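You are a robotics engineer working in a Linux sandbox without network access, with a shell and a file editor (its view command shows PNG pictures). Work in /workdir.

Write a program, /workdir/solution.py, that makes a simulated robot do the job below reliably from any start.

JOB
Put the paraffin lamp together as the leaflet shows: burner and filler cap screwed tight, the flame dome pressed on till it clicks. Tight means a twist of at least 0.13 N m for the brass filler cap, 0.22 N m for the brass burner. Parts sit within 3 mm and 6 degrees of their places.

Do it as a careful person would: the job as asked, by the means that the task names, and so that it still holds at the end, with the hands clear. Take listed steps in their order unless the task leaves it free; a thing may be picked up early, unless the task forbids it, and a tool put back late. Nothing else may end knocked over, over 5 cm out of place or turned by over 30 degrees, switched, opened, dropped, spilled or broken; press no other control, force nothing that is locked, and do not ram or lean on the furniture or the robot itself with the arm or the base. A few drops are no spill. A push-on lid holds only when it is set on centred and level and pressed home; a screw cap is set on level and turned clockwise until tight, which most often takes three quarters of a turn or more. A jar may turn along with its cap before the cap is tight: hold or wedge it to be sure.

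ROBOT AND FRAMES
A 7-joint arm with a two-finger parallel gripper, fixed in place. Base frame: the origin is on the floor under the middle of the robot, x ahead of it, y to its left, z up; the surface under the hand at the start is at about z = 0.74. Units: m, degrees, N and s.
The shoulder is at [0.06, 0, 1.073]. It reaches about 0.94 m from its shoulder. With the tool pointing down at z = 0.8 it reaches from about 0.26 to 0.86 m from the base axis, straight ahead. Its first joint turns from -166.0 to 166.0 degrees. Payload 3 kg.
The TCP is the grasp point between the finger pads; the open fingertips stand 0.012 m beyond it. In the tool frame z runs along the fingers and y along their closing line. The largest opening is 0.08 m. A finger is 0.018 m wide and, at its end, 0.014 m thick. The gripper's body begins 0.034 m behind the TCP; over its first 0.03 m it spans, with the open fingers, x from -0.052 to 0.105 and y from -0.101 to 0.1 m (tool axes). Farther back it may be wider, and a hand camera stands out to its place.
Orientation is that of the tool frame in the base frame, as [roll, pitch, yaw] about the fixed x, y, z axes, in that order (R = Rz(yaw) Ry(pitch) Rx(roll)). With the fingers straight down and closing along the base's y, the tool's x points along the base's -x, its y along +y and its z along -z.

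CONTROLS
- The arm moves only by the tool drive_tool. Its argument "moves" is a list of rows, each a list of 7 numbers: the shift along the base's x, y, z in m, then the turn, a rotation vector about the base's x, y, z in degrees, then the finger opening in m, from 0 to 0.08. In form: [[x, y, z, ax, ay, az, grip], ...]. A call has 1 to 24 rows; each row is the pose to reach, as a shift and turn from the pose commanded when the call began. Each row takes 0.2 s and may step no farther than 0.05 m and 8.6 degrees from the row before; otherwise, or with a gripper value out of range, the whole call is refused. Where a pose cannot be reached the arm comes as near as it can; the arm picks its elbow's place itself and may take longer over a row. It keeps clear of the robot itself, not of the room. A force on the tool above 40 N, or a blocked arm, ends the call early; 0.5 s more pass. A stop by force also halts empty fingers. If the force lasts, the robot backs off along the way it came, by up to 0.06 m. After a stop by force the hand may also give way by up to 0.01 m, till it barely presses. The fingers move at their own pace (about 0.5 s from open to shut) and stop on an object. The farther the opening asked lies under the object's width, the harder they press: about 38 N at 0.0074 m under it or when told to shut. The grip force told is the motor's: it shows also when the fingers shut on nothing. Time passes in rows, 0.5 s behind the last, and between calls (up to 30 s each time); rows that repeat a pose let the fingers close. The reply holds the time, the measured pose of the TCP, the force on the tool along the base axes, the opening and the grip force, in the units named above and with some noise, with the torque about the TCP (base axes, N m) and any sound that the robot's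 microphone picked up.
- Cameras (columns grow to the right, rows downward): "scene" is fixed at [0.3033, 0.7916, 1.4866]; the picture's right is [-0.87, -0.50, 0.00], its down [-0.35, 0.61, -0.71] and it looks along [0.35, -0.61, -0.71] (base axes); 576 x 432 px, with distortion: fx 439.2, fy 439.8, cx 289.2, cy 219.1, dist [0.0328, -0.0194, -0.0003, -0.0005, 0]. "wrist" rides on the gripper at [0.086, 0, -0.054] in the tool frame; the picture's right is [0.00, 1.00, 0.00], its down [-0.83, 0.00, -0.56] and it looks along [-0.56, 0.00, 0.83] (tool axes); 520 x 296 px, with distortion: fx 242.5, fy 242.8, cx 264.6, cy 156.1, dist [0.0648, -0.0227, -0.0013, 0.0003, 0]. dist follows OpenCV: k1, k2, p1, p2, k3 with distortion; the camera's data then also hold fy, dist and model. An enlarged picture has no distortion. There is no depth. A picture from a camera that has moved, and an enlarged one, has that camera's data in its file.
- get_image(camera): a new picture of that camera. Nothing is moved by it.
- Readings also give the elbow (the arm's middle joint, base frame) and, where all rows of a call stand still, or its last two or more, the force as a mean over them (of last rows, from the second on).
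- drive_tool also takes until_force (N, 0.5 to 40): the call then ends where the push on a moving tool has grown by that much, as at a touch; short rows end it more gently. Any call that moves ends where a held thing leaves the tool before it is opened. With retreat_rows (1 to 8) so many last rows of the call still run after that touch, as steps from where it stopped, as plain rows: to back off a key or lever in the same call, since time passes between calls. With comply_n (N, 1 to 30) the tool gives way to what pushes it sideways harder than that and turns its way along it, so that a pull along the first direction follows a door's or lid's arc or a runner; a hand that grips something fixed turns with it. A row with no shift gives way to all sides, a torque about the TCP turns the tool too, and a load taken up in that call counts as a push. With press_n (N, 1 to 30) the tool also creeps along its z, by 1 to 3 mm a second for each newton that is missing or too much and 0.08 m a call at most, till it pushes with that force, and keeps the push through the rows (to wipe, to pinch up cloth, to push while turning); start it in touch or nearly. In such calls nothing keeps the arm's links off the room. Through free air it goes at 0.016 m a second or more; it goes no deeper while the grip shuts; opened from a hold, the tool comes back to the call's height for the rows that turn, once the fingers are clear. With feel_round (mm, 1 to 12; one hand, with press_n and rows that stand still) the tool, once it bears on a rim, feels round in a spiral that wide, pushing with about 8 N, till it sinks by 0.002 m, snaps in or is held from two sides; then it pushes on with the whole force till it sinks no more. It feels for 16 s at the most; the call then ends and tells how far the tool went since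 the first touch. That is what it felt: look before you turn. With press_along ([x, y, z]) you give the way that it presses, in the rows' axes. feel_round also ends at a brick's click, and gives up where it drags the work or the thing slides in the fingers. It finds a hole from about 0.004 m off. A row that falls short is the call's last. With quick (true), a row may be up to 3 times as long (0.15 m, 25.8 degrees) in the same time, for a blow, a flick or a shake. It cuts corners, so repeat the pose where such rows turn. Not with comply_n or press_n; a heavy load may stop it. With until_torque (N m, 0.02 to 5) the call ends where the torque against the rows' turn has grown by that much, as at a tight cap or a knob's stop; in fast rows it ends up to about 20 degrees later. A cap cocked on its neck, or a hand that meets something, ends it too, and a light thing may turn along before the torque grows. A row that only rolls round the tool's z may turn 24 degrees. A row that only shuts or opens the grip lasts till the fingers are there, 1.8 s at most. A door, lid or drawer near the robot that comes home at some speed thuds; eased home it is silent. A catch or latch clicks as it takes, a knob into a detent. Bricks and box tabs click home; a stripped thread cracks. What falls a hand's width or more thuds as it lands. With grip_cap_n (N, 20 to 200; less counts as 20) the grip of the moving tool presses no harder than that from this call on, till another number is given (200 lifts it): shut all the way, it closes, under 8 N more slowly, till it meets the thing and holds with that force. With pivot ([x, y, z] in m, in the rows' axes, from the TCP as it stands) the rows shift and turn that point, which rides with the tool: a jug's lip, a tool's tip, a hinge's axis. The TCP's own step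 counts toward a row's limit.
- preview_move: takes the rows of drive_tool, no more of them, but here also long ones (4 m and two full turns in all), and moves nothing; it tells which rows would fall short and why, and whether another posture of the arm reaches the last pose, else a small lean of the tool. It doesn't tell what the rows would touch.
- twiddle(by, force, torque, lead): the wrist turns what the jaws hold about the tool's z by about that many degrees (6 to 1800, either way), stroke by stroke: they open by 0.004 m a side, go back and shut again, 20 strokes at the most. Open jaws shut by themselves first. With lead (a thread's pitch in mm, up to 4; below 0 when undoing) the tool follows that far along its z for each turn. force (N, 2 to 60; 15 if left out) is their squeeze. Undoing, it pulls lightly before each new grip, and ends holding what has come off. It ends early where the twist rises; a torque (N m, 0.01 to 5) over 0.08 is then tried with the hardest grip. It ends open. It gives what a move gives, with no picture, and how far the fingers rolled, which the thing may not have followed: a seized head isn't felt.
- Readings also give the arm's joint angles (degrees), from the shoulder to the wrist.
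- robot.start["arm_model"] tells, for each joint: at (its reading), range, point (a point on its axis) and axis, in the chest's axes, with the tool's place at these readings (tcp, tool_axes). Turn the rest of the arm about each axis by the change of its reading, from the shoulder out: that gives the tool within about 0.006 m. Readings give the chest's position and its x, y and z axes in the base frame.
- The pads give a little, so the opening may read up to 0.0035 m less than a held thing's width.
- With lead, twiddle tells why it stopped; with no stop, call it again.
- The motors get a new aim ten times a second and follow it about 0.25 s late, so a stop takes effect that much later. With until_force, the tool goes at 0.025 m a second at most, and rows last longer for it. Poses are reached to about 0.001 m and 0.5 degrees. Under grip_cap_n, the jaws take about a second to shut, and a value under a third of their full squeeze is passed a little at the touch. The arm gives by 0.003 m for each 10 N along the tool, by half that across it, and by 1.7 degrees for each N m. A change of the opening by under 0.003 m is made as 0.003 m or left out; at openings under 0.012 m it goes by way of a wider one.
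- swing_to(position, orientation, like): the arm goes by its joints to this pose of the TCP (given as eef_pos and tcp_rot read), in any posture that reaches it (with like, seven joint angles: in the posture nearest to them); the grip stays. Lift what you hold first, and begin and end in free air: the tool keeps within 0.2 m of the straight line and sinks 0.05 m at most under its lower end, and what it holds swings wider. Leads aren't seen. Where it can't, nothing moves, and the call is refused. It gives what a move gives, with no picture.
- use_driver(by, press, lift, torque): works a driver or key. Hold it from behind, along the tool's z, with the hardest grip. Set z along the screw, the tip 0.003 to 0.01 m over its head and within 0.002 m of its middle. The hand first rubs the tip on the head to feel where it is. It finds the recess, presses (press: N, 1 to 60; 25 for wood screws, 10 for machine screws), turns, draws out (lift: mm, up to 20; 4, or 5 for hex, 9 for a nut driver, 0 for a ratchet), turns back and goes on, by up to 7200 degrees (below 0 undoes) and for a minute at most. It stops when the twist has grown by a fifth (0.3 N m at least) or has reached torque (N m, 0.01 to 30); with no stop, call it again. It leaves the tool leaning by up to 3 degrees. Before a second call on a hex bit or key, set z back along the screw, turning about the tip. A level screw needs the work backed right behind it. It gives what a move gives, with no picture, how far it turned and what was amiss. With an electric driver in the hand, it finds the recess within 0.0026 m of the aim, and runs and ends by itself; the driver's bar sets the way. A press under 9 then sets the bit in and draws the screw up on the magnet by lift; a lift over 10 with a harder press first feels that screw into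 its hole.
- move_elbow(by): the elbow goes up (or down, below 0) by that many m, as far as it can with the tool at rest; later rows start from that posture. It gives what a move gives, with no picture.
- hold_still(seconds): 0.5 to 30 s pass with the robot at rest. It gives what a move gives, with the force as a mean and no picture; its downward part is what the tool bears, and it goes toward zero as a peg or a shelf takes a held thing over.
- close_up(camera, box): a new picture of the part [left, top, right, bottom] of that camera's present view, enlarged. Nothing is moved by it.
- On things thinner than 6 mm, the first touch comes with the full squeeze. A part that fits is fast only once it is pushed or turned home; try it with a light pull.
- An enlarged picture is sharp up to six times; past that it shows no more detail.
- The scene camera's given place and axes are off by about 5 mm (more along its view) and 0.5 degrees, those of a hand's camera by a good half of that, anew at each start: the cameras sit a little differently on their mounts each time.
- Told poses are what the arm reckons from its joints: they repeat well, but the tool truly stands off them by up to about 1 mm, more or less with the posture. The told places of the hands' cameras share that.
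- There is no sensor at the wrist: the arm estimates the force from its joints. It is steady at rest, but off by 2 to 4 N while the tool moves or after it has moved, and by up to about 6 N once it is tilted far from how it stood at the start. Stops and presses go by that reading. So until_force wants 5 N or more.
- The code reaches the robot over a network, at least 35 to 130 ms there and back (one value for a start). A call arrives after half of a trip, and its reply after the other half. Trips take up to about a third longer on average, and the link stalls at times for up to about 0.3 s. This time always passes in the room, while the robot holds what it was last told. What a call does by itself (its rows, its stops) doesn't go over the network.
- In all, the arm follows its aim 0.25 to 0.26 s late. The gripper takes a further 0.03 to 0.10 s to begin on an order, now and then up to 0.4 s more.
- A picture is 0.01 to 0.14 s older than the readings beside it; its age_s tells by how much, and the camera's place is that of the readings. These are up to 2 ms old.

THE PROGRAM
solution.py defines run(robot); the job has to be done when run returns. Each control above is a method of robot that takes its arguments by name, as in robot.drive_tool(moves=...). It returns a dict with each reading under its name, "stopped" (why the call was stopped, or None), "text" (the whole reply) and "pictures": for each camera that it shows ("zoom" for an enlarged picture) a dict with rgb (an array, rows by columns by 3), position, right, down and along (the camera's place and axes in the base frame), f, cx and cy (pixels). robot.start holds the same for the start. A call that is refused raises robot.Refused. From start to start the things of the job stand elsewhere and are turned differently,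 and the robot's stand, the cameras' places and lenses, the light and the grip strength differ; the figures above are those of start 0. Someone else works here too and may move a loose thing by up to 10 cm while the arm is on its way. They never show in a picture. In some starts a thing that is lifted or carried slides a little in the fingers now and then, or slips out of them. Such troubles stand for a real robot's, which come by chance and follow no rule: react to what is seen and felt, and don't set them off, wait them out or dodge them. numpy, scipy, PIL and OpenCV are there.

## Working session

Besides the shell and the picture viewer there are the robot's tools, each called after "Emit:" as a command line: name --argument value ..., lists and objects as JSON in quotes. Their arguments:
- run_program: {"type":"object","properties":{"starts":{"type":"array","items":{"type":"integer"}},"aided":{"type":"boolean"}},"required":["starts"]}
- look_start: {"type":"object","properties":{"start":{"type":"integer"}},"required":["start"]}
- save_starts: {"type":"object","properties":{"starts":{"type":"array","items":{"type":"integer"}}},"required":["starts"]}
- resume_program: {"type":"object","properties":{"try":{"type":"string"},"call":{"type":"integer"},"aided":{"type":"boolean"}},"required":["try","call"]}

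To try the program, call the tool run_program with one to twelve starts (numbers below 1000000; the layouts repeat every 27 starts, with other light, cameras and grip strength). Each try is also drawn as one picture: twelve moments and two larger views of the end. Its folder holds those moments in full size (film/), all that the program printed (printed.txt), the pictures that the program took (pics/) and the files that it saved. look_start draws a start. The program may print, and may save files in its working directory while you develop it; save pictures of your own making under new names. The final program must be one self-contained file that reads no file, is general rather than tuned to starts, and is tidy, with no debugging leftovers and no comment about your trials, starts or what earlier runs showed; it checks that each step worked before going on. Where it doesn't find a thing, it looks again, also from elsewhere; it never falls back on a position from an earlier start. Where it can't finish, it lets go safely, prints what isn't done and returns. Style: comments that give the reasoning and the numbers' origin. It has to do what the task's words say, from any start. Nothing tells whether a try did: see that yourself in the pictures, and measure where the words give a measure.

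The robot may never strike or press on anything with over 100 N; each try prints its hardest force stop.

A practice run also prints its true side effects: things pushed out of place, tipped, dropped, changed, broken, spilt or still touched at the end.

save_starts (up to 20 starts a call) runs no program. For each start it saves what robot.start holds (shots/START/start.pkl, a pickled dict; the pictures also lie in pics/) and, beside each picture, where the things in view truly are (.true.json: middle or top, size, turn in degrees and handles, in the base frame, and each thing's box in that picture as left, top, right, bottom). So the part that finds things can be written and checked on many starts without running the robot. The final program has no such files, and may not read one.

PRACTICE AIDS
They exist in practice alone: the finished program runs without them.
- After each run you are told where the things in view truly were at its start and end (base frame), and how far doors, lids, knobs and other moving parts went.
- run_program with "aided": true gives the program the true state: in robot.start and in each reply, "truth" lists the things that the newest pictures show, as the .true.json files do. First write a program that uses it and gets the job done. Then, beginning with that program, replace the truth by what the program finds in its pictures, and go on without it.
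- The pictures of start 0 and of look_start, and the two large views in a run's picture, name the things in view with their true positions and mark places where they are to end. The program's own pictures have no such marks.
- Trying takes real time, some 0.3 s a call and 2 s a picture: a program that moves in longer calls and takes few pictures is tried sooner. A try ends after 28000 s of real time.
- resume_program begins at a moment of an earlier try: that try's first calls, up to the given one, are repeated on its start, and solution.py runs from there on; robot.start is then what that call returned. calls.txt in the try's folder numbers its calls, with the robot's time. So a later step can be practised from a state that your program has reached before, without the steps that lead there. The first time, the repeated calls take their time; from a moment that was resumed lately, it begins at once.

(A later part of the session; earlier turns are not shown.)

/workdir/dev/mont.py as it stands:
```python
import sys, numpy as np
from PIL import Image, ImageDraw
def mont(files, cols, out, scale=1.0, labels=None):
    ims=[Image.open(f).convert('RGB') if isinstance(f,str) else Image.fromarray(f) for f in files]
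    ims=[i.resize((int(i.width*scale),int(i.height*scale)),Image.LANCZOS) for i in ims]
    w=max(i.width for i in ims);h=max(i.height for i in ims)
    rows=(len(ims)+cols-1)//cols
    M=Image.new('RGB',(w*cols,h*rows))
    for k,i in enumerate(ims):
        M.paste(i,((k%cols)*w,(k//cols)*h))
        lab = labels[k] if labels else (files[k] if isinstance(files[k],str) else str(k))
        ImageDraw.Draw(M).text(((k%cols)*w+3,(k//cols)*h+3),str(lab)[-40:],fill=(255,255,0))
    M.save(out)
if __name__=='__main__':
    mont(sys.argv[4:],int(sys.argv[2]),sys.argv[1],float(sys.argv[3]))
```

```bash
cd /workdir && cat dev/brief.sh dev/show.sh dev/lastpics.py dev/ev.py dev/ed.py dev/ends.py; ls runs | tail -20; for r in runs/044_start109 runs/044_start111; do echo $r; cat $r/printed.txt | head -40; done
```

```text
#!/bin/bash
for d in "$@"; do echo "##### $d"; /workdir/dev/show.sh $d 200 | grep -v " find " | grep -E "felt|tighten|Looking|real|MOVED|heard|lamp|SLID|short|pushed|set down|Stopped|Trace|Error|calibrated|hidden|stopped" | grep -v "grew by the amount" | sed 's/; the commanded pose is now the measured one//'; done
#!/bin/bash
# last run's (or given run's) printed text, compact
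d=${1:-$(ls -d /workdir/runs/* | tail -1)}
sed -e 's/  */ /g' -e 's/\[ /[/g' -e 's/ \]/]/g' $d/printed.txt | grep -v "^$" | cut -c1-${2:-190}
import sys,glob,os
sys.path.insert(0,'/workdir/dev')
from mont import mont
def pics(run):
    files=sorted(glob.glob(run+'/pics/*_zoom.png'),key=lambda f:int(os.path.basename(f).split('_')[0]))
    calls=[l.split() for l in open(run+'/calls.txt')]
    ids=[int(c[0]) for c in calls if c[-1]=='close_up']
    return dict(zip(ids,files)),calls
def singles(run):
    """close-ups that are not tiles of a panorama (the last of each burst)"""
    P,calls=pics(run); out=[]; burst=[]
    for c in calls+[['0','','','x']]:
        if c[-1]=='close_up': burst.append(int(c[0]))
        else:
            if 0<len(burst)<9: out.append(burst[-1])
            burst=[]
    return P,out
if __name__=='__main__':
    run=sys.argv[1]; lo,hi=int(sys.argv[2]),int(sys.argv[3]); P,S=singles(run); S=[s for s in S if lo<=s<=hi][-16:]
    mont([P[s] for s in S],4,'/workdir/dev/m1.png',0.75,['#%d'%s for s in S]); print(S)
"""rebuilds a Job offline from a recorded event"""
import sys; sys.path.insert(0,'/workdir/dev')
from off import *
G=load_src(); globals().update(G)
np.set_printoptions(suppress=True,precision=1,linewidth=200)
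def mm(s): return np.asarray(s) * np.array([1000, 1000, 1000, 1, 1, 1])[:len(s)]
G['dbg']=lambda *a: print(*a); G['mm']=mm; G['tru']=lambda p:''
class Fake:
    class Refused(Exception): pass
    def __init__(s,start): s.start=start
def events(run): return pickle.load(open(run+'/events.pkl','rb'))
def job_at(start,e):
    j=Job(Fake(start)); P=lambda q: None if q is None else Pose(*q)
    j.eyes.mount=P(e['mount'])
    for p,(pose,d) in zip(j.kit.all,e['parts']): p.pose=P(pose); p.__dict__.update(d)
    j.by={p.name:p for p in j.kit.all}
    j.arm.held=e['held'] and j.by[e['held']]; j.arm.in_hand=P(e['in_hand']); j.seen=P(e['seen'])
    j.arm.aim=j.arm.stance=e['aim']; j.arm.grip=j.arm.opening=e['grip']; j.arm.tool=Pose(e["aim"][:3],attitude(e["aim"]))
    return j
def views(run,start,e):
    log,zs=run_pics(run)
    R=Rotation.from_euler('xyz',start['tcp_rot'],degrees=True).as_matrix()
    told=Pose(start['eef_pos'],R).inverse()*Eyes.told(start['pictures']['wrist'])
    grey=np.median(start['pictures']['wrist']['rgb'],(0,1)); V={i:(p,op) for i,p,kw,op in zs}
    def get(i,mount=None):
        if isinstance(i,list): return stitch([get(k,mount) for k in i])
        p,op=V[i]; p=dict(p,rgb=np.array(Image.open(p['file']).convert('RGB'))); tool=Eyes.told(p)*told.inverse()
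        return View(p,tool*Pose(*(mount or e['mount'])),grey,tool,op)
    return get
def sub(f,old,new):
    s=open(f).read(); assert s.count(old)==1,(f,old,s.count(old))
    open(f,'w').write(s.replace(old,new))
def between(f,a,b,new):
    s=open(f).read(); assert s.count(a)==1,(a,s.count(a)); i=s.index(a); j=s.index(b,i); open(f,'w').write(s[:i]+new+s[j:])
A,B,C,D,E,F=['/workdir/src/'+n for n in ('a_shapes.py','b_arm.py','c_vision.py','d_find.py','e_plan.py','f_job.py')]
H='/workdir/dev/hooks.py'
import sys,glob
from PIL import Image
ds=sorted(sum([glob.glob('/workdir/runs/%s_start*'%a) for a in sys.argv[1:]],[]))
ims=[Image.open(d+'/film.png').crop((40,600,1280,1000)).resize((775,250),Image.LANCZOS) for d in ds]
M=Image.new('RGB',(1550,250*((len(ims)+1)//2)))
for k,i in enumerate(ims): M.paste(i,(775*(k%2),250*(k//2)))
M.save('/workdir/dev/m1.png'); print([d.split('/')[-1] for d in ds])
038_start45
039_start32
039_start34
039_start39
039_start66
040_start66
041_start20
041_start21
041_start22
041_start23
043_start24
043_start25
043_start26
043_start47
044_start108
044_start109
044_start110
044_start111
045_start109
045_start111
runs/044_start109
Looking again: the filler cap is not where it was.
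Looking again: the cork washer slipped out of the fingers.
Looking again: the cork washer slipped out of the fingers.
Looking again: the cork washer is not where it was.
Looking again: the cork washer is not where it was.
Looking again: the cork washer is not where it was.
Looking again: the cork washer is not where it was.
Looking again: the cork washer is not where it was.
Looking again: the cork washer is not where it was.
Looking again: the cork washer is not where it was.
Looking again: the cork washer is not where it was.
Looking again: the cork washer is not where it was.
Looking again: the hand has no room to grip the cork washer.
Stopped: it went wrong too often. Not done: cork washer, burner, shade ring, chimney holder, flame dome, glass chimney, shade.
runs/044_start111
Looking again: the red washer did not go down.
Looking again: the wick tube slipped out of the fingers.
Looking again: the hand has no room to grip the wick tube.
Looking again: the hand has no room to grip the wick tube.
Looking again: the hand has no room to grip the wick tube.
Looking again: the hand has no room to grip the wick tube.
Looking again: the hand has no room to grip the wick tube.
Looking again: the hand has no room to grip the wick tube.
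Looking again: the hand has no room to grip the wick tube.
Looking again: the hand has no room to grip the wick tube.
Looking again: the hand has no room to grip the wick tube.
Looking again: the hand has no room to grip the wick tube.
Looking again: the hand has no room to grip the wick tube.
Stopped: it went wrong too often. Not done: wick tube, cork washer, burner, shade ring, chimney holder, flame dome, glass chimney, shade.
```

```bash
cd /workdir && dev/brief.sh runs/045_start* | cut -c1-260
```

```text
##### runs/045_start109
#70/0 calibrated 0.95 [-1.1 2.2 -2.3] [1.5 -1.2 -1.] [680.3 215.2 739.9] [680.4 215.2 820.2] [638.8 182.4 820.2] T[681,216] y-142 t0 z740
#178/31 tightened True T[638,183] y11 t0 z824 T[680,216] y-142 t0 z740
#350/85 tightened True T[680,216] y163 t0 z824 T[680,216] y-142 t0 z740
#381/97 SLID
#389/100 SLID
 #480 drive_tool t=617.4 p=[0.6795, 0.215, 0.8925] F=[-1.7, 0.2, 4.0] o=0.0 g=23.3 | heard: snap
#512/148 SLID
The lamp is put together.
real 874 s, cpu 125 s {'drive_tool': (210, 385), 'close_up': (302, 131), 'move_elbow': (1, 1), 'drive_tool/until_force': (51, 134), 'drive_tool/press_n': (8, 98)}
real peak MB 333
##### runs/045_start111
#71/0 calibrated 0.94 [-1.3 -0.6 -3.4] [-0.2 -0.3 -1.4] [571.1 171.6 739.9] [571.1 171.7 820.1] [583.6 223.1 820.1] T[572,171] y76 t0 z740
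#103/11 short [0.2 -0.1 8.9 -0.2 -0. 0.2] [-0.7, 0.4, 1.0] T[585,223] y40 t18 z823
#105/12 SLID
 #106 drive_tool t=135.7 p=[0.5805, 0.2293, 0.8378] F=[0.5, 0.3, -0.8] o=0.0254 g=32.6 | the tool went since the first touch: [-0.0036, 0.0059, -0.0027] / stopped in row 4: it sank and bears again, or
Looking again: the red washer did not go down.
#108/13 SLID
#109/13 set down red washer [470. 351.2 749.6 200.6 -1.1 -13.6]
#177/32 SLID
 #194 MOVED small red washer [0.581, 0.229, 0.83] t16 -> [0.58, 0.229, 0.822] t0, tcp [0.5811, 0.2295, 0.8372] t=228.0
#194/48 pushed [0.7 -0. 1.1 -0.1 -0. 0.2] [0.5, 0.0, 0.5] T[580,229] y60 t0 z820
#274/68 tightened True T[582,230] y57 t0 z824 T[573,178] y80 t0 z740
#310/83 SLID
#448/123 tightened True T[572,178] y-26 t0 z824 T[572,178] y80 t0 z740
#477/135 SLID
 #571 drive_tool t=727.0 p=[0.5716, 0.178, 0.8923] F=[-1.3, 0.3, 4.5] o=0.0 g=26.8 | heard: snap
#604/185 SLID
The lamp is put together.
real 1020 s, cpu 145 s {'drive_tool': (238, 447), 'close_up': (357, 152), 'move_elbow': (5, 5), 'drive_tool/until_force': (58, 154), 'drive_tool/press_n': (9, 117)}
real peak MB 327
```

```bash
cd /workdir && python dev/lastpics.py runs/044_start111 270 380 && cp dev/m1.png dev/m2.png && python dev/lastpics.py runs/044_start109 290 460
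```

```text
[272, 275, 278, 282, 287, 290, 293, 334, 336, 378]
[291, 294, 297, 340, 343, 347, 353, 356, 359, 402, 406, 449, 452]
```

View /workdir/dev/m2.png

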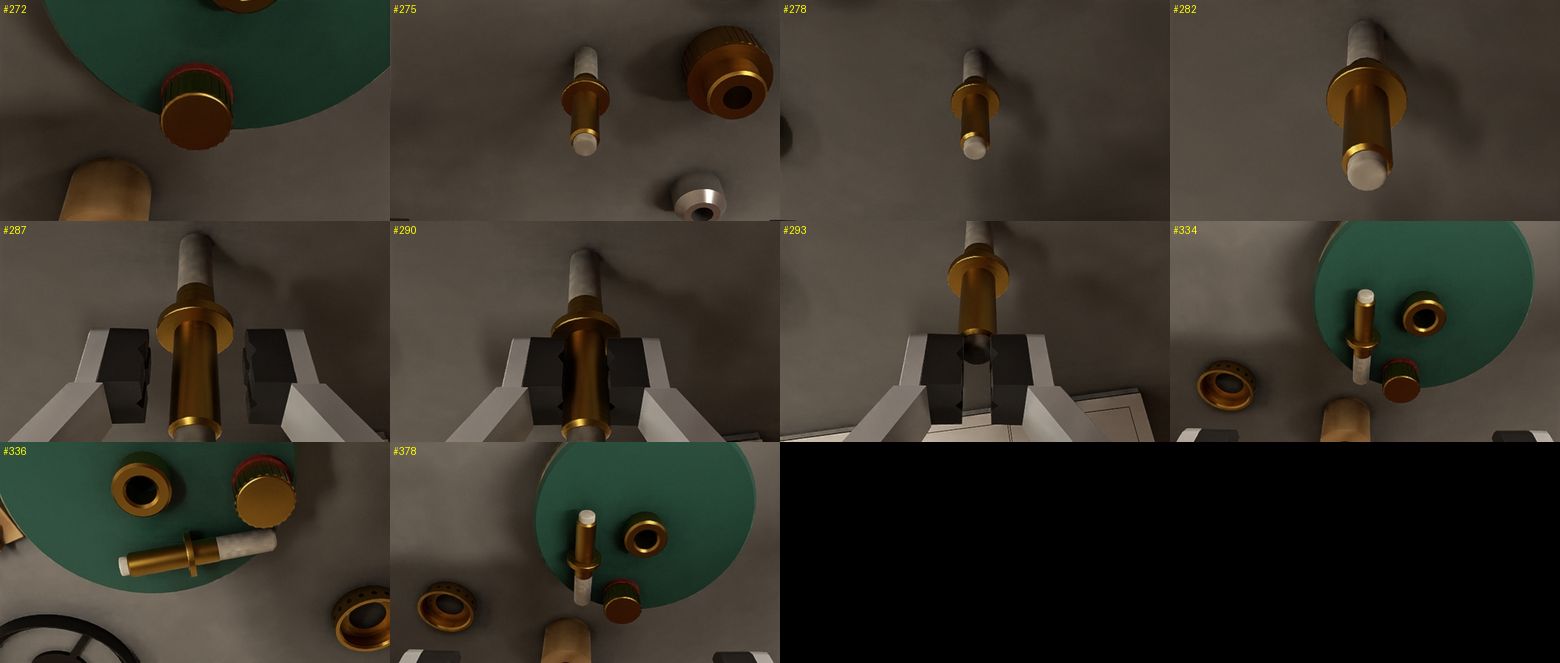

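View /workdir/dev/m1.png

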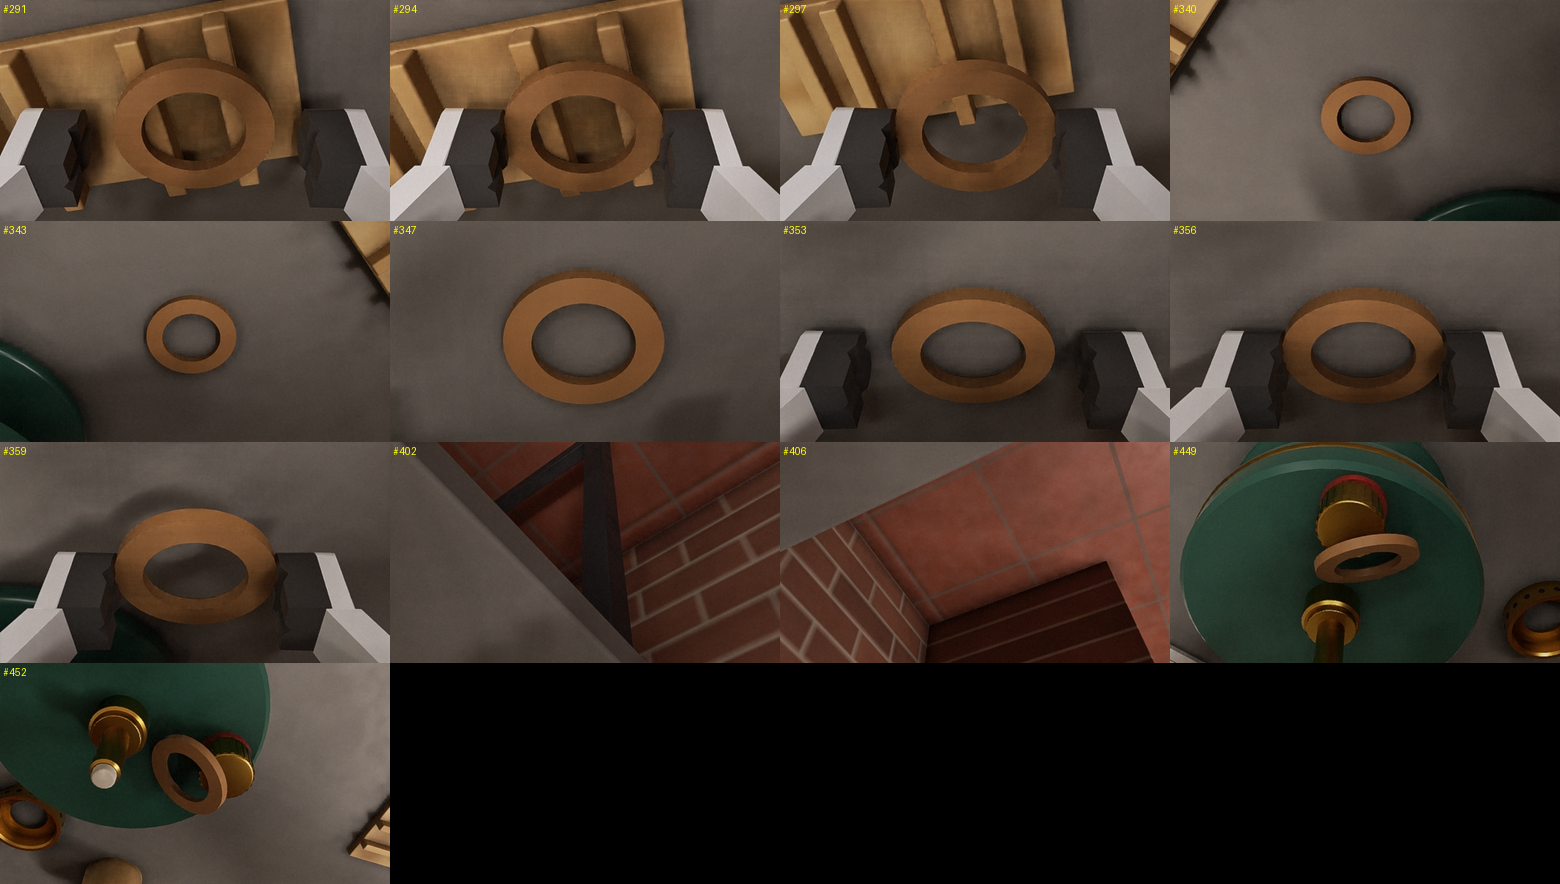

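```bash
cd /workdir && for d in runs/0[2-4]*_start*; do dev/show.sh $d 230 | grep -B1 -E "SLID|slipped out|slid down|no longer seen" | grep -E " held |left the tool|slipped out|slid down|no longer" | sed "s|^|${d#runs/} |" ; done | cut -c1-210 | head -150
```

```text
020_start0 #98/9 held red washer [0.3 -0. -0.1] [0.2 0.1 -0.] share 0.97 was 0.82 o 26.2 [622.6 122.4] 838.1 T[621,122] y-88 t0 z838
020_start0 #125/15 held red washer [4.2 -0. -1.2] [0. 6.2 0.1] share 0.20 was 0.12 o 26.0 [622.5 121.8] 859.2 T[622,122] y-84 t17 z825
020_start0 Looking again: the red washer is no longer seen in the fingers.
020_start0 #280/31 held red washer [5.5 -0.2 12.7] [0. 1.9 0.] share 0.50 was 0.32 o 25.6 [623.1 123.1] 846.8 T[622,122] y-80 t18 z824
020_start0 #339/46 held red washer [0.3 0. 0.7] [-1.6 1.5 -0.5] share 0.83 was 0.33 o 26.0 [622.2 123.] 858.8 T[622,122] y-82 t16 z853
020_start0 #510/103 held wick tube [-0.2 0.1 -1.3] [-0.1 -1.9 -0.] share 0.85 was 0.69 o 11.8 [575.5 150.1] 859.4 T[575,150] y-135 t0 z860
020_start0 #541/121 held wick tube [-31.1 -0.1 6.3] [0.2 -25. 0.4] share 0.73 was 0.43 o 12.0 [577.7 141.] 826.8 T[578,150] y-137 t1 z824
020_start0 #571/128 held wick tube [-0.2 -0. -1.3] [0. -1.8 0.] share 0.87 was 0.72 o 12.0 [577.3 149.4] 859.3 T[577,149] y-99 t0 z860
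020_start0 #601/146 held wick tube [-22.7 0.8 2.3] [-0.5 -21.1 -0.7] share 0.63 was 0.44 o 12.0 [568. 150.4] 827.4 T[577,149] y-99 t0 z824
020_start0 #627/152 held wick tube [-0.3 0.1 -1.5] [-0.3 -2.3 0.] share 0.85 was 0.67 o 12.0 [399. 250.] 768.5 T[399,248] y-97 t0 z770
021_start0 #730/109 held shade ring [-0. -0.1 0.7] [0.5 0.1 0.] share 0.83 was 0.53 o 0.9 [829.2 -42.7] 769.3 T[829,-42] y-180 t1 z768
022_start0 Stopped: the burner is no longer seen on its neck. Not done: burner, shade ring, chimney holder, flame dome, glass chimney, shade.
023_start2 #407/100 held shade ring [-0.1 -0.1 1.1] [0.8 0.1 -0.] share 0.85 was 0.49 o 1.2 [680.7 -162.1] 770.4 T[680,-161] y-68 t1 z768
023_start3 #397/101 held shade ring [0.1 0. 0.5] [0.3 0. -0.] share 0.85 was 0.57 o 2.3 [570.7 171.7] 894.3 T[570,172] y-15 t0 z893
023_start4 Looking again: the filler cap is no longer seen on its neck.
024_start1 #183/40 held filler cap [-0.3 -0. 0.4] [-0. 0.3 -0.] share 0.98 was 0.77 o 24.2 [516. -101.2] 767.6 T[515,-101] y-41 t0 z769
024_start1 #186/41 held filler cap [0.3 0. -0.3] [0. -0.8 0.] share 0.98 was 0.82 o 24.2 [640.9 182.1] 857.9 T[640,181] y59 t0 z860
024_start1 #882/90 held wick tube [1.6 0.5 -1.3] [-0.5 4.1 0.] share 0.63 was 0.36 o 7.7 [555.4 87.5] 767.8 T[555,87] y81 t0 z743
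024_start1 #889/93 held wick tube [-3.8 0.2 -1.9] [-0.3 -1.1 0.] share 0.62 was 0.42 o 7.7 [683.8 216.4] 837.0 T[684,215] y160 t1 z811
024_start1 #892/94 held wick tube [3.1 0.1 -5.8] [-0.3 -4.7 0.1] share 0.61 was 0.44 o 7.7 [684. 216.6] 836.4 T[683,214] y160 t3 z808
024_start12 #1075/95 held filler cap [1.3 -0. 2.] [0.1 15.4 -0.] share 0.88 was 0.47 o 24.3 [580.8 203.1] 850.6 T[582,203] y2 t16 z847
024_start12 #1078/96 held filler cap [-0.9 0. 3.8] [-0. 25.2 0.1] share 0.81 was 0.40 o 24.0 [581.7 201.5] 870.2 T[582,202] y-37 t30 z862
024_start12 #1082/98 held filler cap [4.3 -0.2 -1.1] [0.4 -0.9 -0.3] share 0.84 was 0.37 o 24.0 [581.3 208.9] 852.9 T[580,205] y-37 t18 z849
024_start7 #578/71 held filler cap [3.2 -0. 4.9] [0.5 14.3 -0.] share 0.56 was 0.37 o 24.4 [717. 62.2] 852.2 T[717,60] y11 t15 z844
024_start7 #636/89 held filler cap [-0.4 -0.4 8.6] [0.6 -6.2 -0.] share 0.53 was 0.36 o 24.4 [711.9 35.2] 855.5 T[711,34] y19 t14 z844
024_start7 #742/121 held filler cap [-4.7 0.2 8.7] [-0.1 -0.5 0.] share 0.70 was 0.52 o 25.0 [711.6 10.9] 852.2 T[712,11] y16 t15 z846
025_start1 #95/9 held red washer [0.3 0.1 0.1] [-0.2 0.3 -0.] share 0.88 was 0.50 o 26.4 [639.7 183.6] 858.7 T[639,183] y-149 t0 z859
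025_start1 #188/41 held filler cap [0.3 0.1 9.7] [-0.1 -0.6 -0.] share 0.89 was 0.38 o 23.2 [641.1 181.7] 858.2 T[640,181] y58 t0 z849
025_start1 #405/110 held burner [0.1 -0.2 3.6] [0.4 0.1 -0.] share 0.97 was 0.42 o 26.7 [681. 215.] 893.3 T[681,214] y84 t0 z890
025_start1 #493/131 held shade ring [0.5 0. 0.5] [-0.3 0. 0.] share 0.82 was 0.39 o 2.2 [760.5 -21.9] 769.1 T[759,-22] y-174 t1 z768
025_start1 #623/181 held glass chimney [0.5 0.4 4.6] [-0.1 0.1 0.] share 0.74 was 0.41 o 37.5 [680.9 216.] 898.0 T[681,215] y-147 t0 z894
025_start1 #661/196 held shade [-2. -0.3 1.5] [0.1 0.2 0.2] share 0.94 was 0.18 o 56.7 [681.3 216.6] 1016.2 T[682,217] y-13 t0 z1014
027_start12 #405/113 held shade ring [0.2 -0.1 0.8] [0.6 0.1 -0.] share 0.87 was 0.52 o 1.1 [767.3 12.4] 767.6 T[767,13] y-75 t1 z767
027_start5 #389/97 held shade ring [-0.2 -0. 0.6] [-0.4 -0. 0.] share 0.86 was 0.69 o 1.3 [473.5 -648.9] 769.1 T[474,-648] y-156 t1 z768
027_start6 #300/76 held burner [-0.1 0.1 0.4] [-0.1 0. 0.] share 0.96 was 0.49 o 27.5 [705.3 58.] 892.6 T[705,57] y-40 t0 z893
027_start6 #385/97 held shade ring [-0.3 0.1 1.1] [-0.8 0.1 -0.] share 0.83 was 0.45 o 1.0 [825.5 -178.1] 769.6 T[825,-179] y-90 t1 z767
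027_start6 #388/98 held shade ring [0. 0.3 5.5] [-1.8 0.2 -0.] share 0.82 was 0.34 o 1.0 [706.3 58.4] 893.6 T[705,58] y-91 t2 z884
027_start7 #138/23 held red washer [6.4 0.1 13.3] [0.1 -11.1 0.] share 0.41 was 0.16 o 26.0 [710.2 73.2] 849.9 T[710,70] y-59 t13 z824
027_start7 Looking again: the red washer is no longer seen in the fingers.
027_start7 #468/124 held shade ring [0. -0.1 0.9] [0.6 -0. -0.] share 0.83 was 0.41 o 1.2 [779.8 -79.4] 769.4 T[779,-80] y-70 t1 z767
029_start11 #261/58 held filler cap [-2.3 0.2 1.3] [-0.2 -0.5 0.1] share 0.89 was 0.65 o 24.4 [675.4 -74.2] 783.3 T[675,-74] y-80 t180 z769
029_start11  #286 drive_tool t=338.6 p=[0.6761, -0.1089, 0.7821] F=[-2.0, -0.8, -0.4] o=0.0188 g=0.1 | stopped in row 5: the held thing left the tool; the commanded pose is now the measured one
029_start11 Looking again: the filler cap slipped out of the fingers.
029_start11 #392/106 held filler cap [-1.6 -0. 0.9] [0. -0.3 -0.] share 0.91 was 0.65 o 24.2 [695.3 -59.9] 782.3 T[695,-59] y-86 t180 z768
029_start11  #503 drive_tool t=588.7 p=[0.7086, -0.1102, 0.7836] F=[-1.2, -1.6, -1.4] o=0.019 g=0.2 | stopped in row 5: the held thing left the tool; the commanded pose is now the measured one
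029_start11 Looking again: the filler cap slipped out of the fingers.
029_start8 #348/110 held filler cap [-0.2 -0. 0.3] [0.1 0.3 -0.] share 1.00 was 0.82 o 24.5 [475.8 -55.1] 768.3 T[476,-55] y114 t0 z770
029_start8 #755/217 held wick tube [-5.5 0. -2.2] [-0.6 -5.1 0.6] share 0.36 was 0.28 o 5.8 [822. 310.6] 786.4 T[508,-46] y-54 t82 z731
029_start8 Looking again: the wick tube is no longer seen in the fingers.
029_start9 #160/27 held red washer [0.3 -0. 0.1] [0.3 0. 0.] share 0.89 was 0.54 o 26.2 [697.7 93.1] 858.2 T[698,94] y88 t180 z858
029_start9 #337/93 held filler cap [1.8 0. -0.9] [-0.3 3.7 -0.] share 0.80 was 0.58 o 24.4 [697.6 93.7] 858.8 T[697,94] y-64 t180 z859
029_start9 #344/96 held filler cap [0.6 0.1 -0.2] [0.1 3.1 -0.] share 0.88 was 0.47 o 24.2 [698.4 92.8] 834.2 T[698,94] y-64 t180 z834
029_start9 #347/97 held filler cap [0.1 -0. -0.5] [-0.1 0.2 0.] share 0.85 was 0.18 o 24.2 [698. 89.] 833.7 T[698,90] y-64 t180 z834
029_start9 #491/165 held filler cap [0.4 -0.4 -0.4] [-0.2 5.4 -0.] share 0.81 was 0.64 o 24.5 [593.8 -161.2] 770.6 T[594,-162] y-57 t180 z770
029_start9  #519 drive_tool t=574.0 p=[0.6391, 0.0062, 0.8462] F=[1.4, -1.3, 0.3] o=0.0194 g=0.4 | stopped in row 7: the held thing left the tool; the commanded pose is now the measured one
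029_start9 Looking again: the filler cap slipped out of the fingers.
029_start9  #576 drive_tool t=641.0 p=[0.6918, 0.1464, 0.8641] F=[3.1, -0.4, 0.1] o=0.0187 g=0.0 | stopped in row 5: the held thing left the tool; the commanded pose is now the measured one
029_start9 Looking again: the filler cap slipped out of the fingers.
029_start9  #635 drive_tool t=712.3 p=[0.5984, -0.1632, 0.7978] F=[1.0, 0.5, 0.9] o=0.0194 g=0.0 | stopped in row 10: the held thing left the tool; the commanded pose is now the measured one
029_start9 Looking again: the filler cap slipped out of the fingers.
031_start10 #139/9 held red washer [0.5 -0.1 0.3] [0. 0.5 0.] share 0.95 was 0.15 o 26.2 [640.9 26.3] 857.3 T[642,26] y-73 t1 z858
031_start10 #429/137 held shade ring [0.5 -0.1 0.6] [0.5 0.1 -0.] share 0.84 was 0.42 o 2.8 [734. -118.1] 768.1 T[734,-119] y16 t1 z768
031_start13 #327/14 held red washer [-0.3 0. 0.4] [-0.1 -0.2 0.] share 0.98 was 0.72 o 26.4 [549. 250.7] 857.6 T[548,252] y177 t0 z859
031_start13 #591/107 held wick tube [0.2 0.3 -0.2] [-0.3 -0. -0.] share 0.90 was 0.71 o 12.1 [598.6 239.1] 856.9 T[599,241] y17 t0 z858
031_start13 #2051/386 held shade ring [-0.6 -0.4 0.7] [-0.6 0.1 -0.] share 0.85 was 0.48 o 1.4 [695.5 47.5] 769.2 T[696,47] y88 t1 z768
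031_start13 #2060/389 held shade ring [-0. 0. 0.5] [-0.3 0. -0.] share 0.84 was 0.67 o 1.4 [596.5 239.] 870.7 T[597,240] y158 t1 z870
031_start14 #392/90 held burner [-0.4 -0. 1.6] [0. -0.2 -0.] share 0.98 was 0.41 o 26.9 [459.1 82.6] 831.8 T[460,83] y127 t0 z830
031_start8 #224/33 held filler cap [1.2 0.5 -0.8] [-0. 1.8 -0.] share 0.90 was 0.67 o 24.2 [392.8 -79.8] 767.2 T[393,-79] y28 t0 z770
031_start8 #636/145 held shade ring [0.2 -0.1 0.7] [0.7 0. -0.] share 0.85 was 0.41 o 2.9 [642.7 225.7] 892.8 T[643,226] y19 t1 z893
032_start15 #93/8 held filler cap [-0.6 -0.1 0.6] [0.2 0.2 -0.] share 0.92 was 0.74 o 24.2 [741.3 -48.] 769.2 T[742,-48] y85 t0 z770
033_start15 #478/138 held wick tube [0.8 -0. -0.9] [-0.1 -0.3 0.] share 0.78 was 0.63 o 11.8 [726.9 184.] 836.0 T[727,185] y114 t0 z838
033_start15 #619/187 held burner [0.1 0. -0.4] [-0. -0.4 0.] share 0.84 was 0.68 o 27.2 [356.1 305.4] 795.7 T[356,306] y-171 t118 z756
033_start16 #245/75 held filler cap [-0.5 -0.1 0.6] [0.1 0.4 0.] share 0.96 was 0.79 o 24.5 [463.5 -119.2] 769.8 T[464,-121] y-162 t0 z771
033_start16 #420/130 held wick tube [1.4 0.5 -3.] [-0.5 4.3 0.] share 0.70 was 0.36 o 11.0 [466.6 263.] 768.7 T[467,263] y95 t1 z746
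033_start16 #423/131 held wick tube [5.3 -0. -1.7] [0.4 5.4 -0.1] share 0.52 was 0.30 o 7.5 [743.9 97.7] 857.3 T[735,92] y145 t15 z825
033_start16  #429 drive_tool t=506.7 p=[0.6616, 0.1671, 0.8891] F=[-1.4, 0.3, 0.4] o=0.0063 g=0.1 | stopped in row 8: the held thing left the tool; the commanded pose is now the measured one
033_start16 Looking again: the wick tube slipped out of the fingers.
033_start18 #559/179 held burner [-0.3 0.1 0.3] [-0.1 -0.7 0.1] share 0.94 was 0.63 o 27.0 [451.4 339.8] 790.6 T[451,340] y18 t88 z761
033_start18 #743/238 held shade ring [-0. 0.2 0.6] [-0.6 0.2 -0.] share 0.80 was 0.59 o 2.0 [739.5 190.1] 894.6 T[737,190] y167 t1 z893
034_start10 #295/76 held burner [0. -0.1 4.1] [0.2 -0.1 0.] share 0.93 was 0.33 o 26.9 [634.6 78.8] 892.4 T[635,79] y-87 t0 z890
034_start10 #391/100 held shade ring [0.3 -0. 0.3] [0.3 0.1 -0.] share 0.87 was 0.62 o 2.8 [634.9 77.8] 871.6 T[635,78] y15 t0 z872
034_start10  #460 drive_tool t=568.9 p=[0.4307, 0.1713, 0.7902] F=[0.7, -0.5, -1.8] o=0.0255 g=0.1 | stopped in row 5: the held thing left the tool; the commanded pose is now the measured one
034_start10 Looking again: the flame dome slipped out of the fingers.
034_start10 #648/194 held shade [-0.6 0.1 1.3] [-0. 0.4 -0.1] share 0.93 was 0.36 o 56.3 [635.2 79.2] 1016.5 T[636,79] y-138 t0 z1015
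034_start11 #161/19 held red washer [0.1 0. -3.1] [-0.6 -18.2 -0.5] share 0.99 was 0.38 o 26.4 [756.7 78.5] 826.4 T[756,78] y28 t19 z825
034_start11 #164/20 held red washer [-4.8 -0. 2.7] [-0.6 20.3 0.1] share 0.97 was 0.27 o 26.0 [752.9 73.3] 821.8 T[757,78] y31 t0 z820
034_start11 #244/35 held filler cap [0.2 -0.1 -0.3] [0. -0.8 0.] share 0.97 was 0.80 o 24.0 [756.8 77.8] 837.1 T[756,79] y179 t0 z838
034_start13 #137/33 held red washer [-0.2 0.1 0.3] [-0.4 -0.9 0.] share 1.00 was 0.71 o 26.2 [547.7 250.7] 848.3 T[549,251] y-167 t1 z850
034_start13 #281/87 held wick tube [0.4 -0.5 -0.3] [0.4 0. 0.1] share 0.93 was 0.72 o 12.1 [597.6 240.7] 808.0 T[598,242] y17 t0 z810
034_start13 #446/139 held shade ring [0. -0. 0.9] [-0.6 -0. -0.] share 0.86 was 0.46 o 1.0 [695.5 47.8] 767.9 T[696,48] y88 t1 z767
034_start9 #384/97 held shade ring [-0.1 -0.1 1.1] [0.8 -0. -0.] share 0.84 was 0.51 o 1.2 [751. -37.3] 769.0 T[751,-36] y-79 t1 z767
034_start9 #510/146 held glass chimney [1.6 -0.7 23.9] [0.3 0.1 0.] share 0.74 was 0.41 o 36.8 [570.4 420.4] 768.8 T[569,420] y-16 t1 z746
034_start9 Looking again: the glass chimney slid down in the fingers.
034_start9  #606 drive_tool t=725.0 p=[0.8382, -0.2741, 0.862] F=[2.8, -3.5, -0.3] o=0.0511 g=0.1 | stopped in row 5: the held thing left the tool; the commanded pose is now the measured one
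034_start9 Looking again: the shade slipped out of the fingers.
037_start15 #219/46 held wick tube [0.9 0.1 -0.9] [-0.2 -0.2 -0.] share 0.76 was 0.54 o 11.8 [727.1 184.3] 836.0 T[727,185] y155 t0 z838
037_start15 #386/98 held shade ring [-0.1 0.2 1.3] [-1. 0.1 -0.] share 0.85 was 0.40 o 1.0 [872.7 -243.4] 768.1 T[873,-243] y52 t1 z767
037_start17 #215/44 held wick tube [-0.2 0.3 0.4] [-0.2 0.4 0.] share 0.95 was 0.73 o 11.8 [758. 27.4] 858.1 T[758,28] y98 t0 z860
037_start17 #434/103 held shade ring [-0.2 -0.1 0.7] [-0.4 -0.1 0.] share 0.81 was 0.57 o 1.5 [757.5 26.4] 892.7 T[758,26] y9 t1 z892
037_start19 #95/9 held red washer [2.9 -0.4 27.6] [0.4 -10.5 0.] share 0.32 was 0.12 o 26.0 [788.6 103.4] 860.1 T[788,104] y-125 t29 z822
037_start19 Looking again: the red washer is no longer seen in the fingers.
037_start19 #162/40 held red washer [-0.8 -0.5 30.1] [0.3 0.8 0.1] share 0.72 was 0.05 o 26.0 [787.6 103.2] 859.5 T[788,104] y-123 t25 z822
037_start19 Looking again: the red washer slid down in the fingers.
037_start19 #240/70 held red washer [-0.4 0.1 0.3] [-0.1 -0.8 0.] share 0.93 was 0.76 o 26.9 [788.7 102.9] 860.2 T[787,104] y-123 t23 z853
037_start19 #352/108 held filler cap [-0.5 0. 0.5] [0.1 0.4 0.] share 0.95 was 0.78 o 24.1 [502. -14.1] 769.7 T[503,-14] y85 t0 z769
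037_start19 #359/111 held filler cap [-0.5 -0. 0.2] [-0. -0.8 -0.] share 0.89 was 0.71 o 24.1 [789.1 103.] 838.1 T[789,104] y175 t0 z838
037_start19 #439/132 held wick tube [0.2 -0.3 0.1] [0.2 0.4 -0.] share 0.80 was 0.60 o 11.8 [745.9 74.] 838.2 T[746,75] y-145 t0 z838
037_start19  #515 drive_tool t=573.8 p=[0.622, 0.3052, 0.8452] F=[0.0, 1.2, -1.7] o=0.0221 g=0.0 | stopped in row 7: the held thing left the tool; the commanded pose is now the measured one
037_start19 Looking again: the burner slipped out of the fingers.
037_start19 #658/202 held shade ring [-0.4 -0.3 10.1] [0.7 -0.1 0.] share 0.49 was 0.26 o 0.8 [713.3 -115.6] 768.7 T[712,-117] y-91 t4 z754
037_start19 Looking again: the shade ring slid down in the fingers.
037_start19 #717/210 held shade ring [-0.1 0.1 1.2] [-0.9 0. -0.] share 0.82 was 0.40 o 1.1 [710.5 -119.4] 770.1 T[711,-119] y-89 t1 z767
037_start19 #721/211 held shade ring [0. 0. 0.4] [-0.2 0. -0.] share 0.78 was 0.55 o 1.1 [745.3 73.8] 894.5 T[745,75] y57 t1 z893
038_start27 #383/97 held shade ring [0. 0.2 1.2] [-1. 0.1 0.] share 0.84 was 0.49 o 1.1 [819.9 -34.8] 770.1 T[819,-34] y-169 t1 z767
038_start43 #428/97 held shade ring [-0. -0.3 2.2] [1.5 -0. -0.] share 0.85 was 0.36 o 0.7 [785.4 -138.8] 770.1 T[786,-138] y-97 t2 z764
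038_start43 #604/161 held shade [-0.4 0.1 0.6] [-0. 0.3 -0.1] share 0.96 was 0.50 o 56.2 [743.2 96.] 1017.5 T[743,95] y-98 t0 z1017
038_start45 #380/97 held shade ring [-0.3 0.1 1.3] [-1. -0. 0.] share 0.84 was 0.40 o 2.3 [736. -73.4] 770.0 T[736,-73] y37 t1 z767
038_start45 #383/98 held shade ring [0. 0.1 0.4] [-0.4 -0. 0.] share 0.83 was 0.62 o 2.3 [738.7 190.5] 894.4 T[737,190] y129 t1 z893
038_start45 #551/161 held shade [-0.4 0.1 0.9] [-0. 0.4 -0.] share 0.95 was 0.43 o 56.0 [738.8 189.2] 1016.9 T[738,188] y15 t0 z1016
038_start45 #560/164 held shade [-7.3 -0.3 -4.8] [0. -4.7 0.1] share 0.64 was 0.27 o 55.7 [737.8 190.1] 864.3 T[737,190] y17 t1 z858
038_start45 #563/165 held shade [1.9 0.4 6.8] [-0. 4.1 -0.1] share 0.86 was 0.52 o 55.7 [737.4 189.9] 864.5 T[737,186] y17 t4 z858
039_start32 #177/28 held filler cap [-0.4 -0. 0.4] [0. 0.3 0.] share 0.98 was 0.77 o 24.3 [71. -497.6] 771.0 T[71,-497] y46 t0 z770
039_start32  #178 drive_tool t=180.4 p=[0.0847, -0.4941, 0.886] F=[0.6, -0.2, 0.6] o=0.0186 g=0.1 | stopped in row 5: the held thing left the tool; the commanded pose is now the measured one
039_start32 Looking again: the filler cap slipped out of the fingers.
039_start32  #436 drive_tool t=465.7 p=[0.6048, -0.5654, 0.8041] F=[0.0, 0.4, 0.2] o=0.0218 g=0.1 | stopped in row 5: the held thing left the tool; the commanded pose is now the measured one
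039_start32 Looking again: the burner slipped out of the fingers.
039_start32 #499/130 held burner [-0.1 0.1 0.6] [-0.1 -0. 0.] share 0.96 was 0.40 o 27.5 [389. -298.6] 894.2 T[388,-299] y-5 t0 z894
039_start32  #584 drive_tool t=650.5 p=[0.4644, -0.581, 0.7874] F=[-1.0, -1.2, 0.5] o=0.0 g=23.1 | stopped in row 5: the held thing left the tool; the commanded pose is now the measured one
039_start32 Looking again: the shade ring slipped out of the fingers.
039_start32 #643/169 held shade ring [0. -0.1 0.4] [0.3 -0. -0.] share 0.85 was 0.69 o 2.9 [389.9 -299.] 894.0 T[389,-300] y-59 t0 z893
039_start32 #815/236 held shade [-0.7 -0.1 1.1] [0. 0.2 0.1] share 0.74 was 0.40 o 56.3 [389.4 -299.7] 864.5 T[388,-300] y68 t0 z863
039_start34 #264/56 held wick tube [0.2 0.4 -0.2] [-0.3 -0.2 -0.] share 0.93 was 0.75 o 11.9 [720.8 120.9] 838.2 T[721,121] y-73 t0 z838
039_start34 #434/109 held shade ring [1.4 0.3 2.9] [-1.2 0.1 0.] share 0.83 was 0.28 o 2.4 [720.3 121.5] 893.9 T[719,120] y-78 t1 z889
039_start34 #615/176 held shade [-4.6 -0.4 2.3] [0.1 -0.1 0.2] share 0.76 was 0.15 o 55.9 [721.2 120.5] 863.5 T[721,121] y91 t0 z859
039_start39 #132/16 held red washer [14.3 -0.1 5.9] [-0.6 -4.2 1.4] share 0.45 was 0.00 o 26.1 [721.5 66.2] 785.8 T[718,65] y-14 t63 z767
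039_start39 Looking again: the red washer is no longer seen in the fingers.
039_start39 #134/17 held red washer [12.8 -0. 7.] [-1. -5.8 1.9] share 0.48 was 0.00 o 26.1 [721.5 66.2] 785.8 T[718,65] y-14 t63 z767
039_start39 #196/35 held red washer [-0.7 -0. 1.] [0.4 -0.4 0.] share 0.98 was 0.18 o 26.3 [702.7 161.8] 771.1 T[703,162] y-20 t0 z770
039_start39 #493/128 held shade ring [-0.1 -0.2 1.3] [1. 0.1 -0.] share 0.85 was 0.36 o 1.1 [767.6 12.3] 769.9 T[768,12] y-75 t1 z766
039_start39 #672/196 held shade [-1.6 -0.2 -0.2] [0.1 -0.7 0.1] share 0.67 was 0.24 o 56.2 [548. 248.1] 864.1 T[548,249] y-172 t0 z863
039_start66 #137/16 held red washer [0. -0. -0.] [0. -0. 0.] share 0.00 was 0.00 o 26.0 [722.7 68.6] 783.5 T[718,66] y-12 t65 z767
039_start66 Looking again: the red washer is no longer seen in the fingers.
040_start66 #206/22 held shade ring [0.1 -0.3 1.5] [1.3 0. -0.] share 0.83 was 0.32 o 1.1 [768. 12.1] 768.9 T[768,12] y-75 t1 z765
041_start20 Looking again: the glass chimney slid down in the fingers.
041_start20 Looking again: the glass chimney slid down in the fingers.
041_start23 Looking again: the flame dome slipped out of the fingers.
044_start109 Looking again: the cork washer slipped out of the fingers.
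044_start109 Looking again: the cork washer slipped out of the fingers.
044_start110 Looking again: the wick tube slid down in the fingers.
044_start111 Looking again: the wick tube slipped out of the fingers.
```

```bash
cd /workdir && cat dev/off.py dev/t_held.py dev/t_fall.py dev/mont.py; sed -n 355,460p runs/044_start109/calls.txt | awk '{printf "%s:%s ", $1, $NF} END {print ""}'
```

```text
"""offline access to the program's classes and to a run's pictures"""
import glob, pickle, json, os, sys
import numpy as np
from PIL import Image
G={}
def load_src():
    src=''.join(open(f).read() for f in sorted(glob.glob('/workdir/src/*.py')))
    exec(compile(src,'SRC','exec'),G); return G
def run_pics(run):
    """[(call, picture dict with rgb, kw, opening)]"""
    log=pickle.load(open(run+'/rec.pkl','rb'))
    files=sorted(glob.glob(run+'/pics/*_zoom.png'),key=lambda f:int(os.path.basename(f).split('_')[0]))
    zs=[];op=0.08
    for i,(n,kw,r) in enumerate(log):
        op=r.get('opening',op)
        if n=='close_up': zs.append((i,r['pictures']['zoom'],kw,op))
    assert len(files)==len(zs),(len(files),len(zs))
    for f,z in zip(files,zs): z[1]['file']=f
    return log,zs
import sys; sys.path.insert(0,'/workdir/dev')
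from ev import *
import time
TN = {'tank': 'paraffin lamp tank', 'red washer': 'small red washer', 'filler cap': 'brass filler cap', 'burner': 'brass burner', 'flame dome': 'steel flame dome', 'shade': 'lamp shade'}
for run in sys.argv[1:]:
    start,E=events(run); last=None
    for e in E:
        if e['kind']!='check_held': continue
        j=job_at(start,e); v=views(run,start,e)(e['last']); part=j.arm.held
        un=j.fit_held(v,j.seen,free=0)[1]
        t0=time.time(); out=[]
        for sh,tw in ((0,0),(3,5),(10,20),(28,8)):
            seen,share=j.fit_held(v,j.seen,sh*MM,tw); out.append('%.2f %s'%(share,mm(seen.p-j.seen.p)[::2]))
        t=e['truth'].get(TN.get(part.name,part.name))
        line='%s #%d %s was %.2f | %s | z %.0f true %.0f  %.1fs'%(run[5:],e['last'],part.name,un,' | '.join(out),part.skin[:,2].min()*1000,t['foot_top_z'][0]*1000 if t else 0,time.time()-t0)
        sh=[float(o[:4]) for o in out]
        if max(sh)>un+0.12: print(line)
"""survey-level search for the toppled parts of the collecting runs"""
import sys,time; sys.path.insert(0,'/workdir/dev')
from ev import *
from sv import NAMES
for run in sys.argv[1:]:
    start,E=events(run); e=[x for x in E if x['kind']=='data'][0]; get=views(run,start,e)
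    e0=[x for x in E if x['kind']=='study'][0]; j0=job_at(start,e0)
    usual=j0.finder.clutter([get(k) for k in e['data']['before']])
    j=job_at(start,e); kit=j.kit; j.finder.usual=usual; V=[get(k) for k in e['data']['survey'][:3]]
    fell=[p for p in kit.all if p.fell]
    for p in fell: p.pose=None
    new=j.finder.clutter(V)-1.5*usual
    im=np.zeros((220,220)); t=j.finder.table; im[(110-t[:,0]*100).round().astype(int),(110-t[:,1]*100).round().astype(int)]=new
    cv2.imwrite('/tmp/new_%s.png'%run[-2:],cv2.resize(np.clip(im[:120]*1500+30,0,255).astype(np.uint8),None,fx=3,fy=3,interpolation=0))
    for p in fell:
        t0=time.time(); ok=j.finder.find(p,V,0.2,True); T=e['truth'][{'filler cap':'brass filler cap','burner':'brass burner','flame dome':'steel flame dome'}.get(p.name,p.name)]
        print('   ',run[-2:],p.name,ok,ok and mm(p.middle),'true',T['centre'],T['tilt'],'%.1fs'%(time.time()-t0),flush=True)
    im=V[1].rgb.copy()
    for p in fell:
        if p.pose:
            for u in V[1].project(V[1].outline(p.shape,p.pose)[0]): cv2.circle(im,(int(u[0]),int(u[1])),0,(0,255,255),-1)
    cv2.imwrite('/tmp/pan_%s.png'%run[-2:],im[...,::-1])
    pickle.dump([(p.pose and (p.pose.p,p.pose.R)) for p in kit.all],open(run+'/found.pkl','wb'))
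import sys, numpy as np
from PIL import Image, ImageDraw
def mont(files, cols, out, scale=1.0, labels=None):
    ims=[Image.open(f).convert('RGB') if isinstance(f,str) else Image.fromarray(f) for f in files]
    ims=[i.resize((int(i.width*scale),int(i.height*scale)),Image.LANCZOS) for i in ims]
    w=max(i.width for i in ims);h=max(i.height for i in ims)
    rows=(len(ims)+cols-1)//cols
    M=Image.new('RGB',(w*cols,h*rows))
    for k,i in enumerate(ims):
        M.paste(i,((k%cols)*w,(k//cols)*h))
        lab = labels[k] if labels else (files[k] if isinstance(files[k],str) else str(k))
        ImageDraw.Draw(M).text(((k%cols)*w+3,(k//cols)*h+3),str(lab)[-40:],fill=(255,255,0))
    M.save(out)
if __name__=='__main__':
    mont(sys.argv[4:],int(sys.argv[2]),sys.argv[1],float(sys.argv[3]))
355:close_up 356:close_up 357:drive_tool 358:close_up 359:close_up 360:drive_tool 361:drive_tool 362:drive_tool 363:drive_tool 364:drive_tool 365:close_up 366:close_up 367:close_up 368:close_up 369:close_up 370:close_up 371:close_up 372:close_up 373:close_up 374:close_up 375:drive_tool 376:close_up 377:close_up 378:close_up 379:close_up 380:close_up 381:close_up 382:close_up 383:close_up 384:close_up 385:close_up 386:close_up 387:drive_tool 388:close_up 389:close_up 390:close_up 391:close_up 392:close_up 393:close_up 394:close_up 395:close_up 396:close_up 397:close_up 398:close_up 399:drive_tool 400:drive_tool 401:close_up 402:close_up 403:drive_tool 404:move_elbow 405:close_up 406:close_up 407:drive_tool 408:drive_tool 409:drive_tool 410:drive_tool 411:close_up 412:close_up 413:close_up 414:close_up 415:close_up 416:close_up 417:close_up 418:close_up 419:close_up 420:close_up 421:drive_tool 422:close_up 423:close_up 424:close_up 425:close_up 426:close_up 427:close_up 428:close_up 429:close_up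 430:close_up 431:close_up 432:close_up 433:drive_tool 434:close_up 435:close_up 436:close_up 437:close_up 438:close_up 439:close_up 440:close_up 441:close_up 442:close_up 443:close_up 444:close_up 445:drive_tool 446:close_up 447:close_up 448:close_up 449:close_up 450:drive_tool 451:close_up 452:close_up 453:drive_tool 454:drive_tool 455:drive_tool 456:drive_tool 457:close_up 458:close_up 459:close_up 460:close_up 
```

```bash
cd /workdir && ls runs/044_start109 | head; ls runs/044_start109/pics | sed -n '1,6p'; cat runs/044_start109/pics/$(ls runs/044_start109/pics | grep zoom.json | sed -n 200p); echo; sed -n 355,366p runs/044_start109/calls.txt; ls runs/045_start109; dev/show.sh runs/045_start109 | grep "=="
```

```text
calls.txt
film
film.png
pics
printed.txt
solution.py
000_scene.json
000_scene.png
000_wrist.json
000_wrist.png
002_zoom.json
002_zoom.png
{"position": [0.4257, 0.0903, 1.2297], "right": [-0.2402, 0.9707, -0.0003], "down": [0.8972, 0.2222, 0.3817], "along": [0.3705, 0.0913, -0.9243], "f": 631.1, "cx": 271.5, "cy": 168.3, "age_s": 0.035}
355 392.5 s close_up
356 392.6 s close_up
357 394.2 s drive_tool
358 394.3 s close_up
359 394.4 s close_up
360 397.3 s drive_tool
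361 398.5 s drive_tool
362 400.4 s drive_tool
363 401.6 s drive_tool
364 404.7 s drive_tool
365 404.8 s close_up
366 404.9 s close_up
calls.txt
ck_burner.pkl
ck_chimney_holder.pkl
ck_cork_washer.pkl
ck_down_burner.pkl
ck_down_filler_cap.pkl
ck_filler_cap.pkl
ck_flame_dome.pkl
ck_glass_chimney.pkl
ck_red_washer.pkl
ck_shade.pkl
ck_shade_ring.pkl
ck_wick_tube.pkl
events.pkl
film
film.png
ov
pics
printed.txt
rec.pkl
solution.py
== red washer call 70 t=71.1
== filler cap call 108 t=124.9
== down filler cap call 172 t=225.3
== wick tube call 187 t=246.1
== cork washer call 228 t=291.1
== burner call 271 t=336.8
== down burner call 337 t=439.1
== shade ring call 361 t=473.5
== chimney holder call 403 t=521.2
== flame dome call 438 t=566.7
== glass chimney call 489 t=628.0
== shade call 526 t=670.4
```

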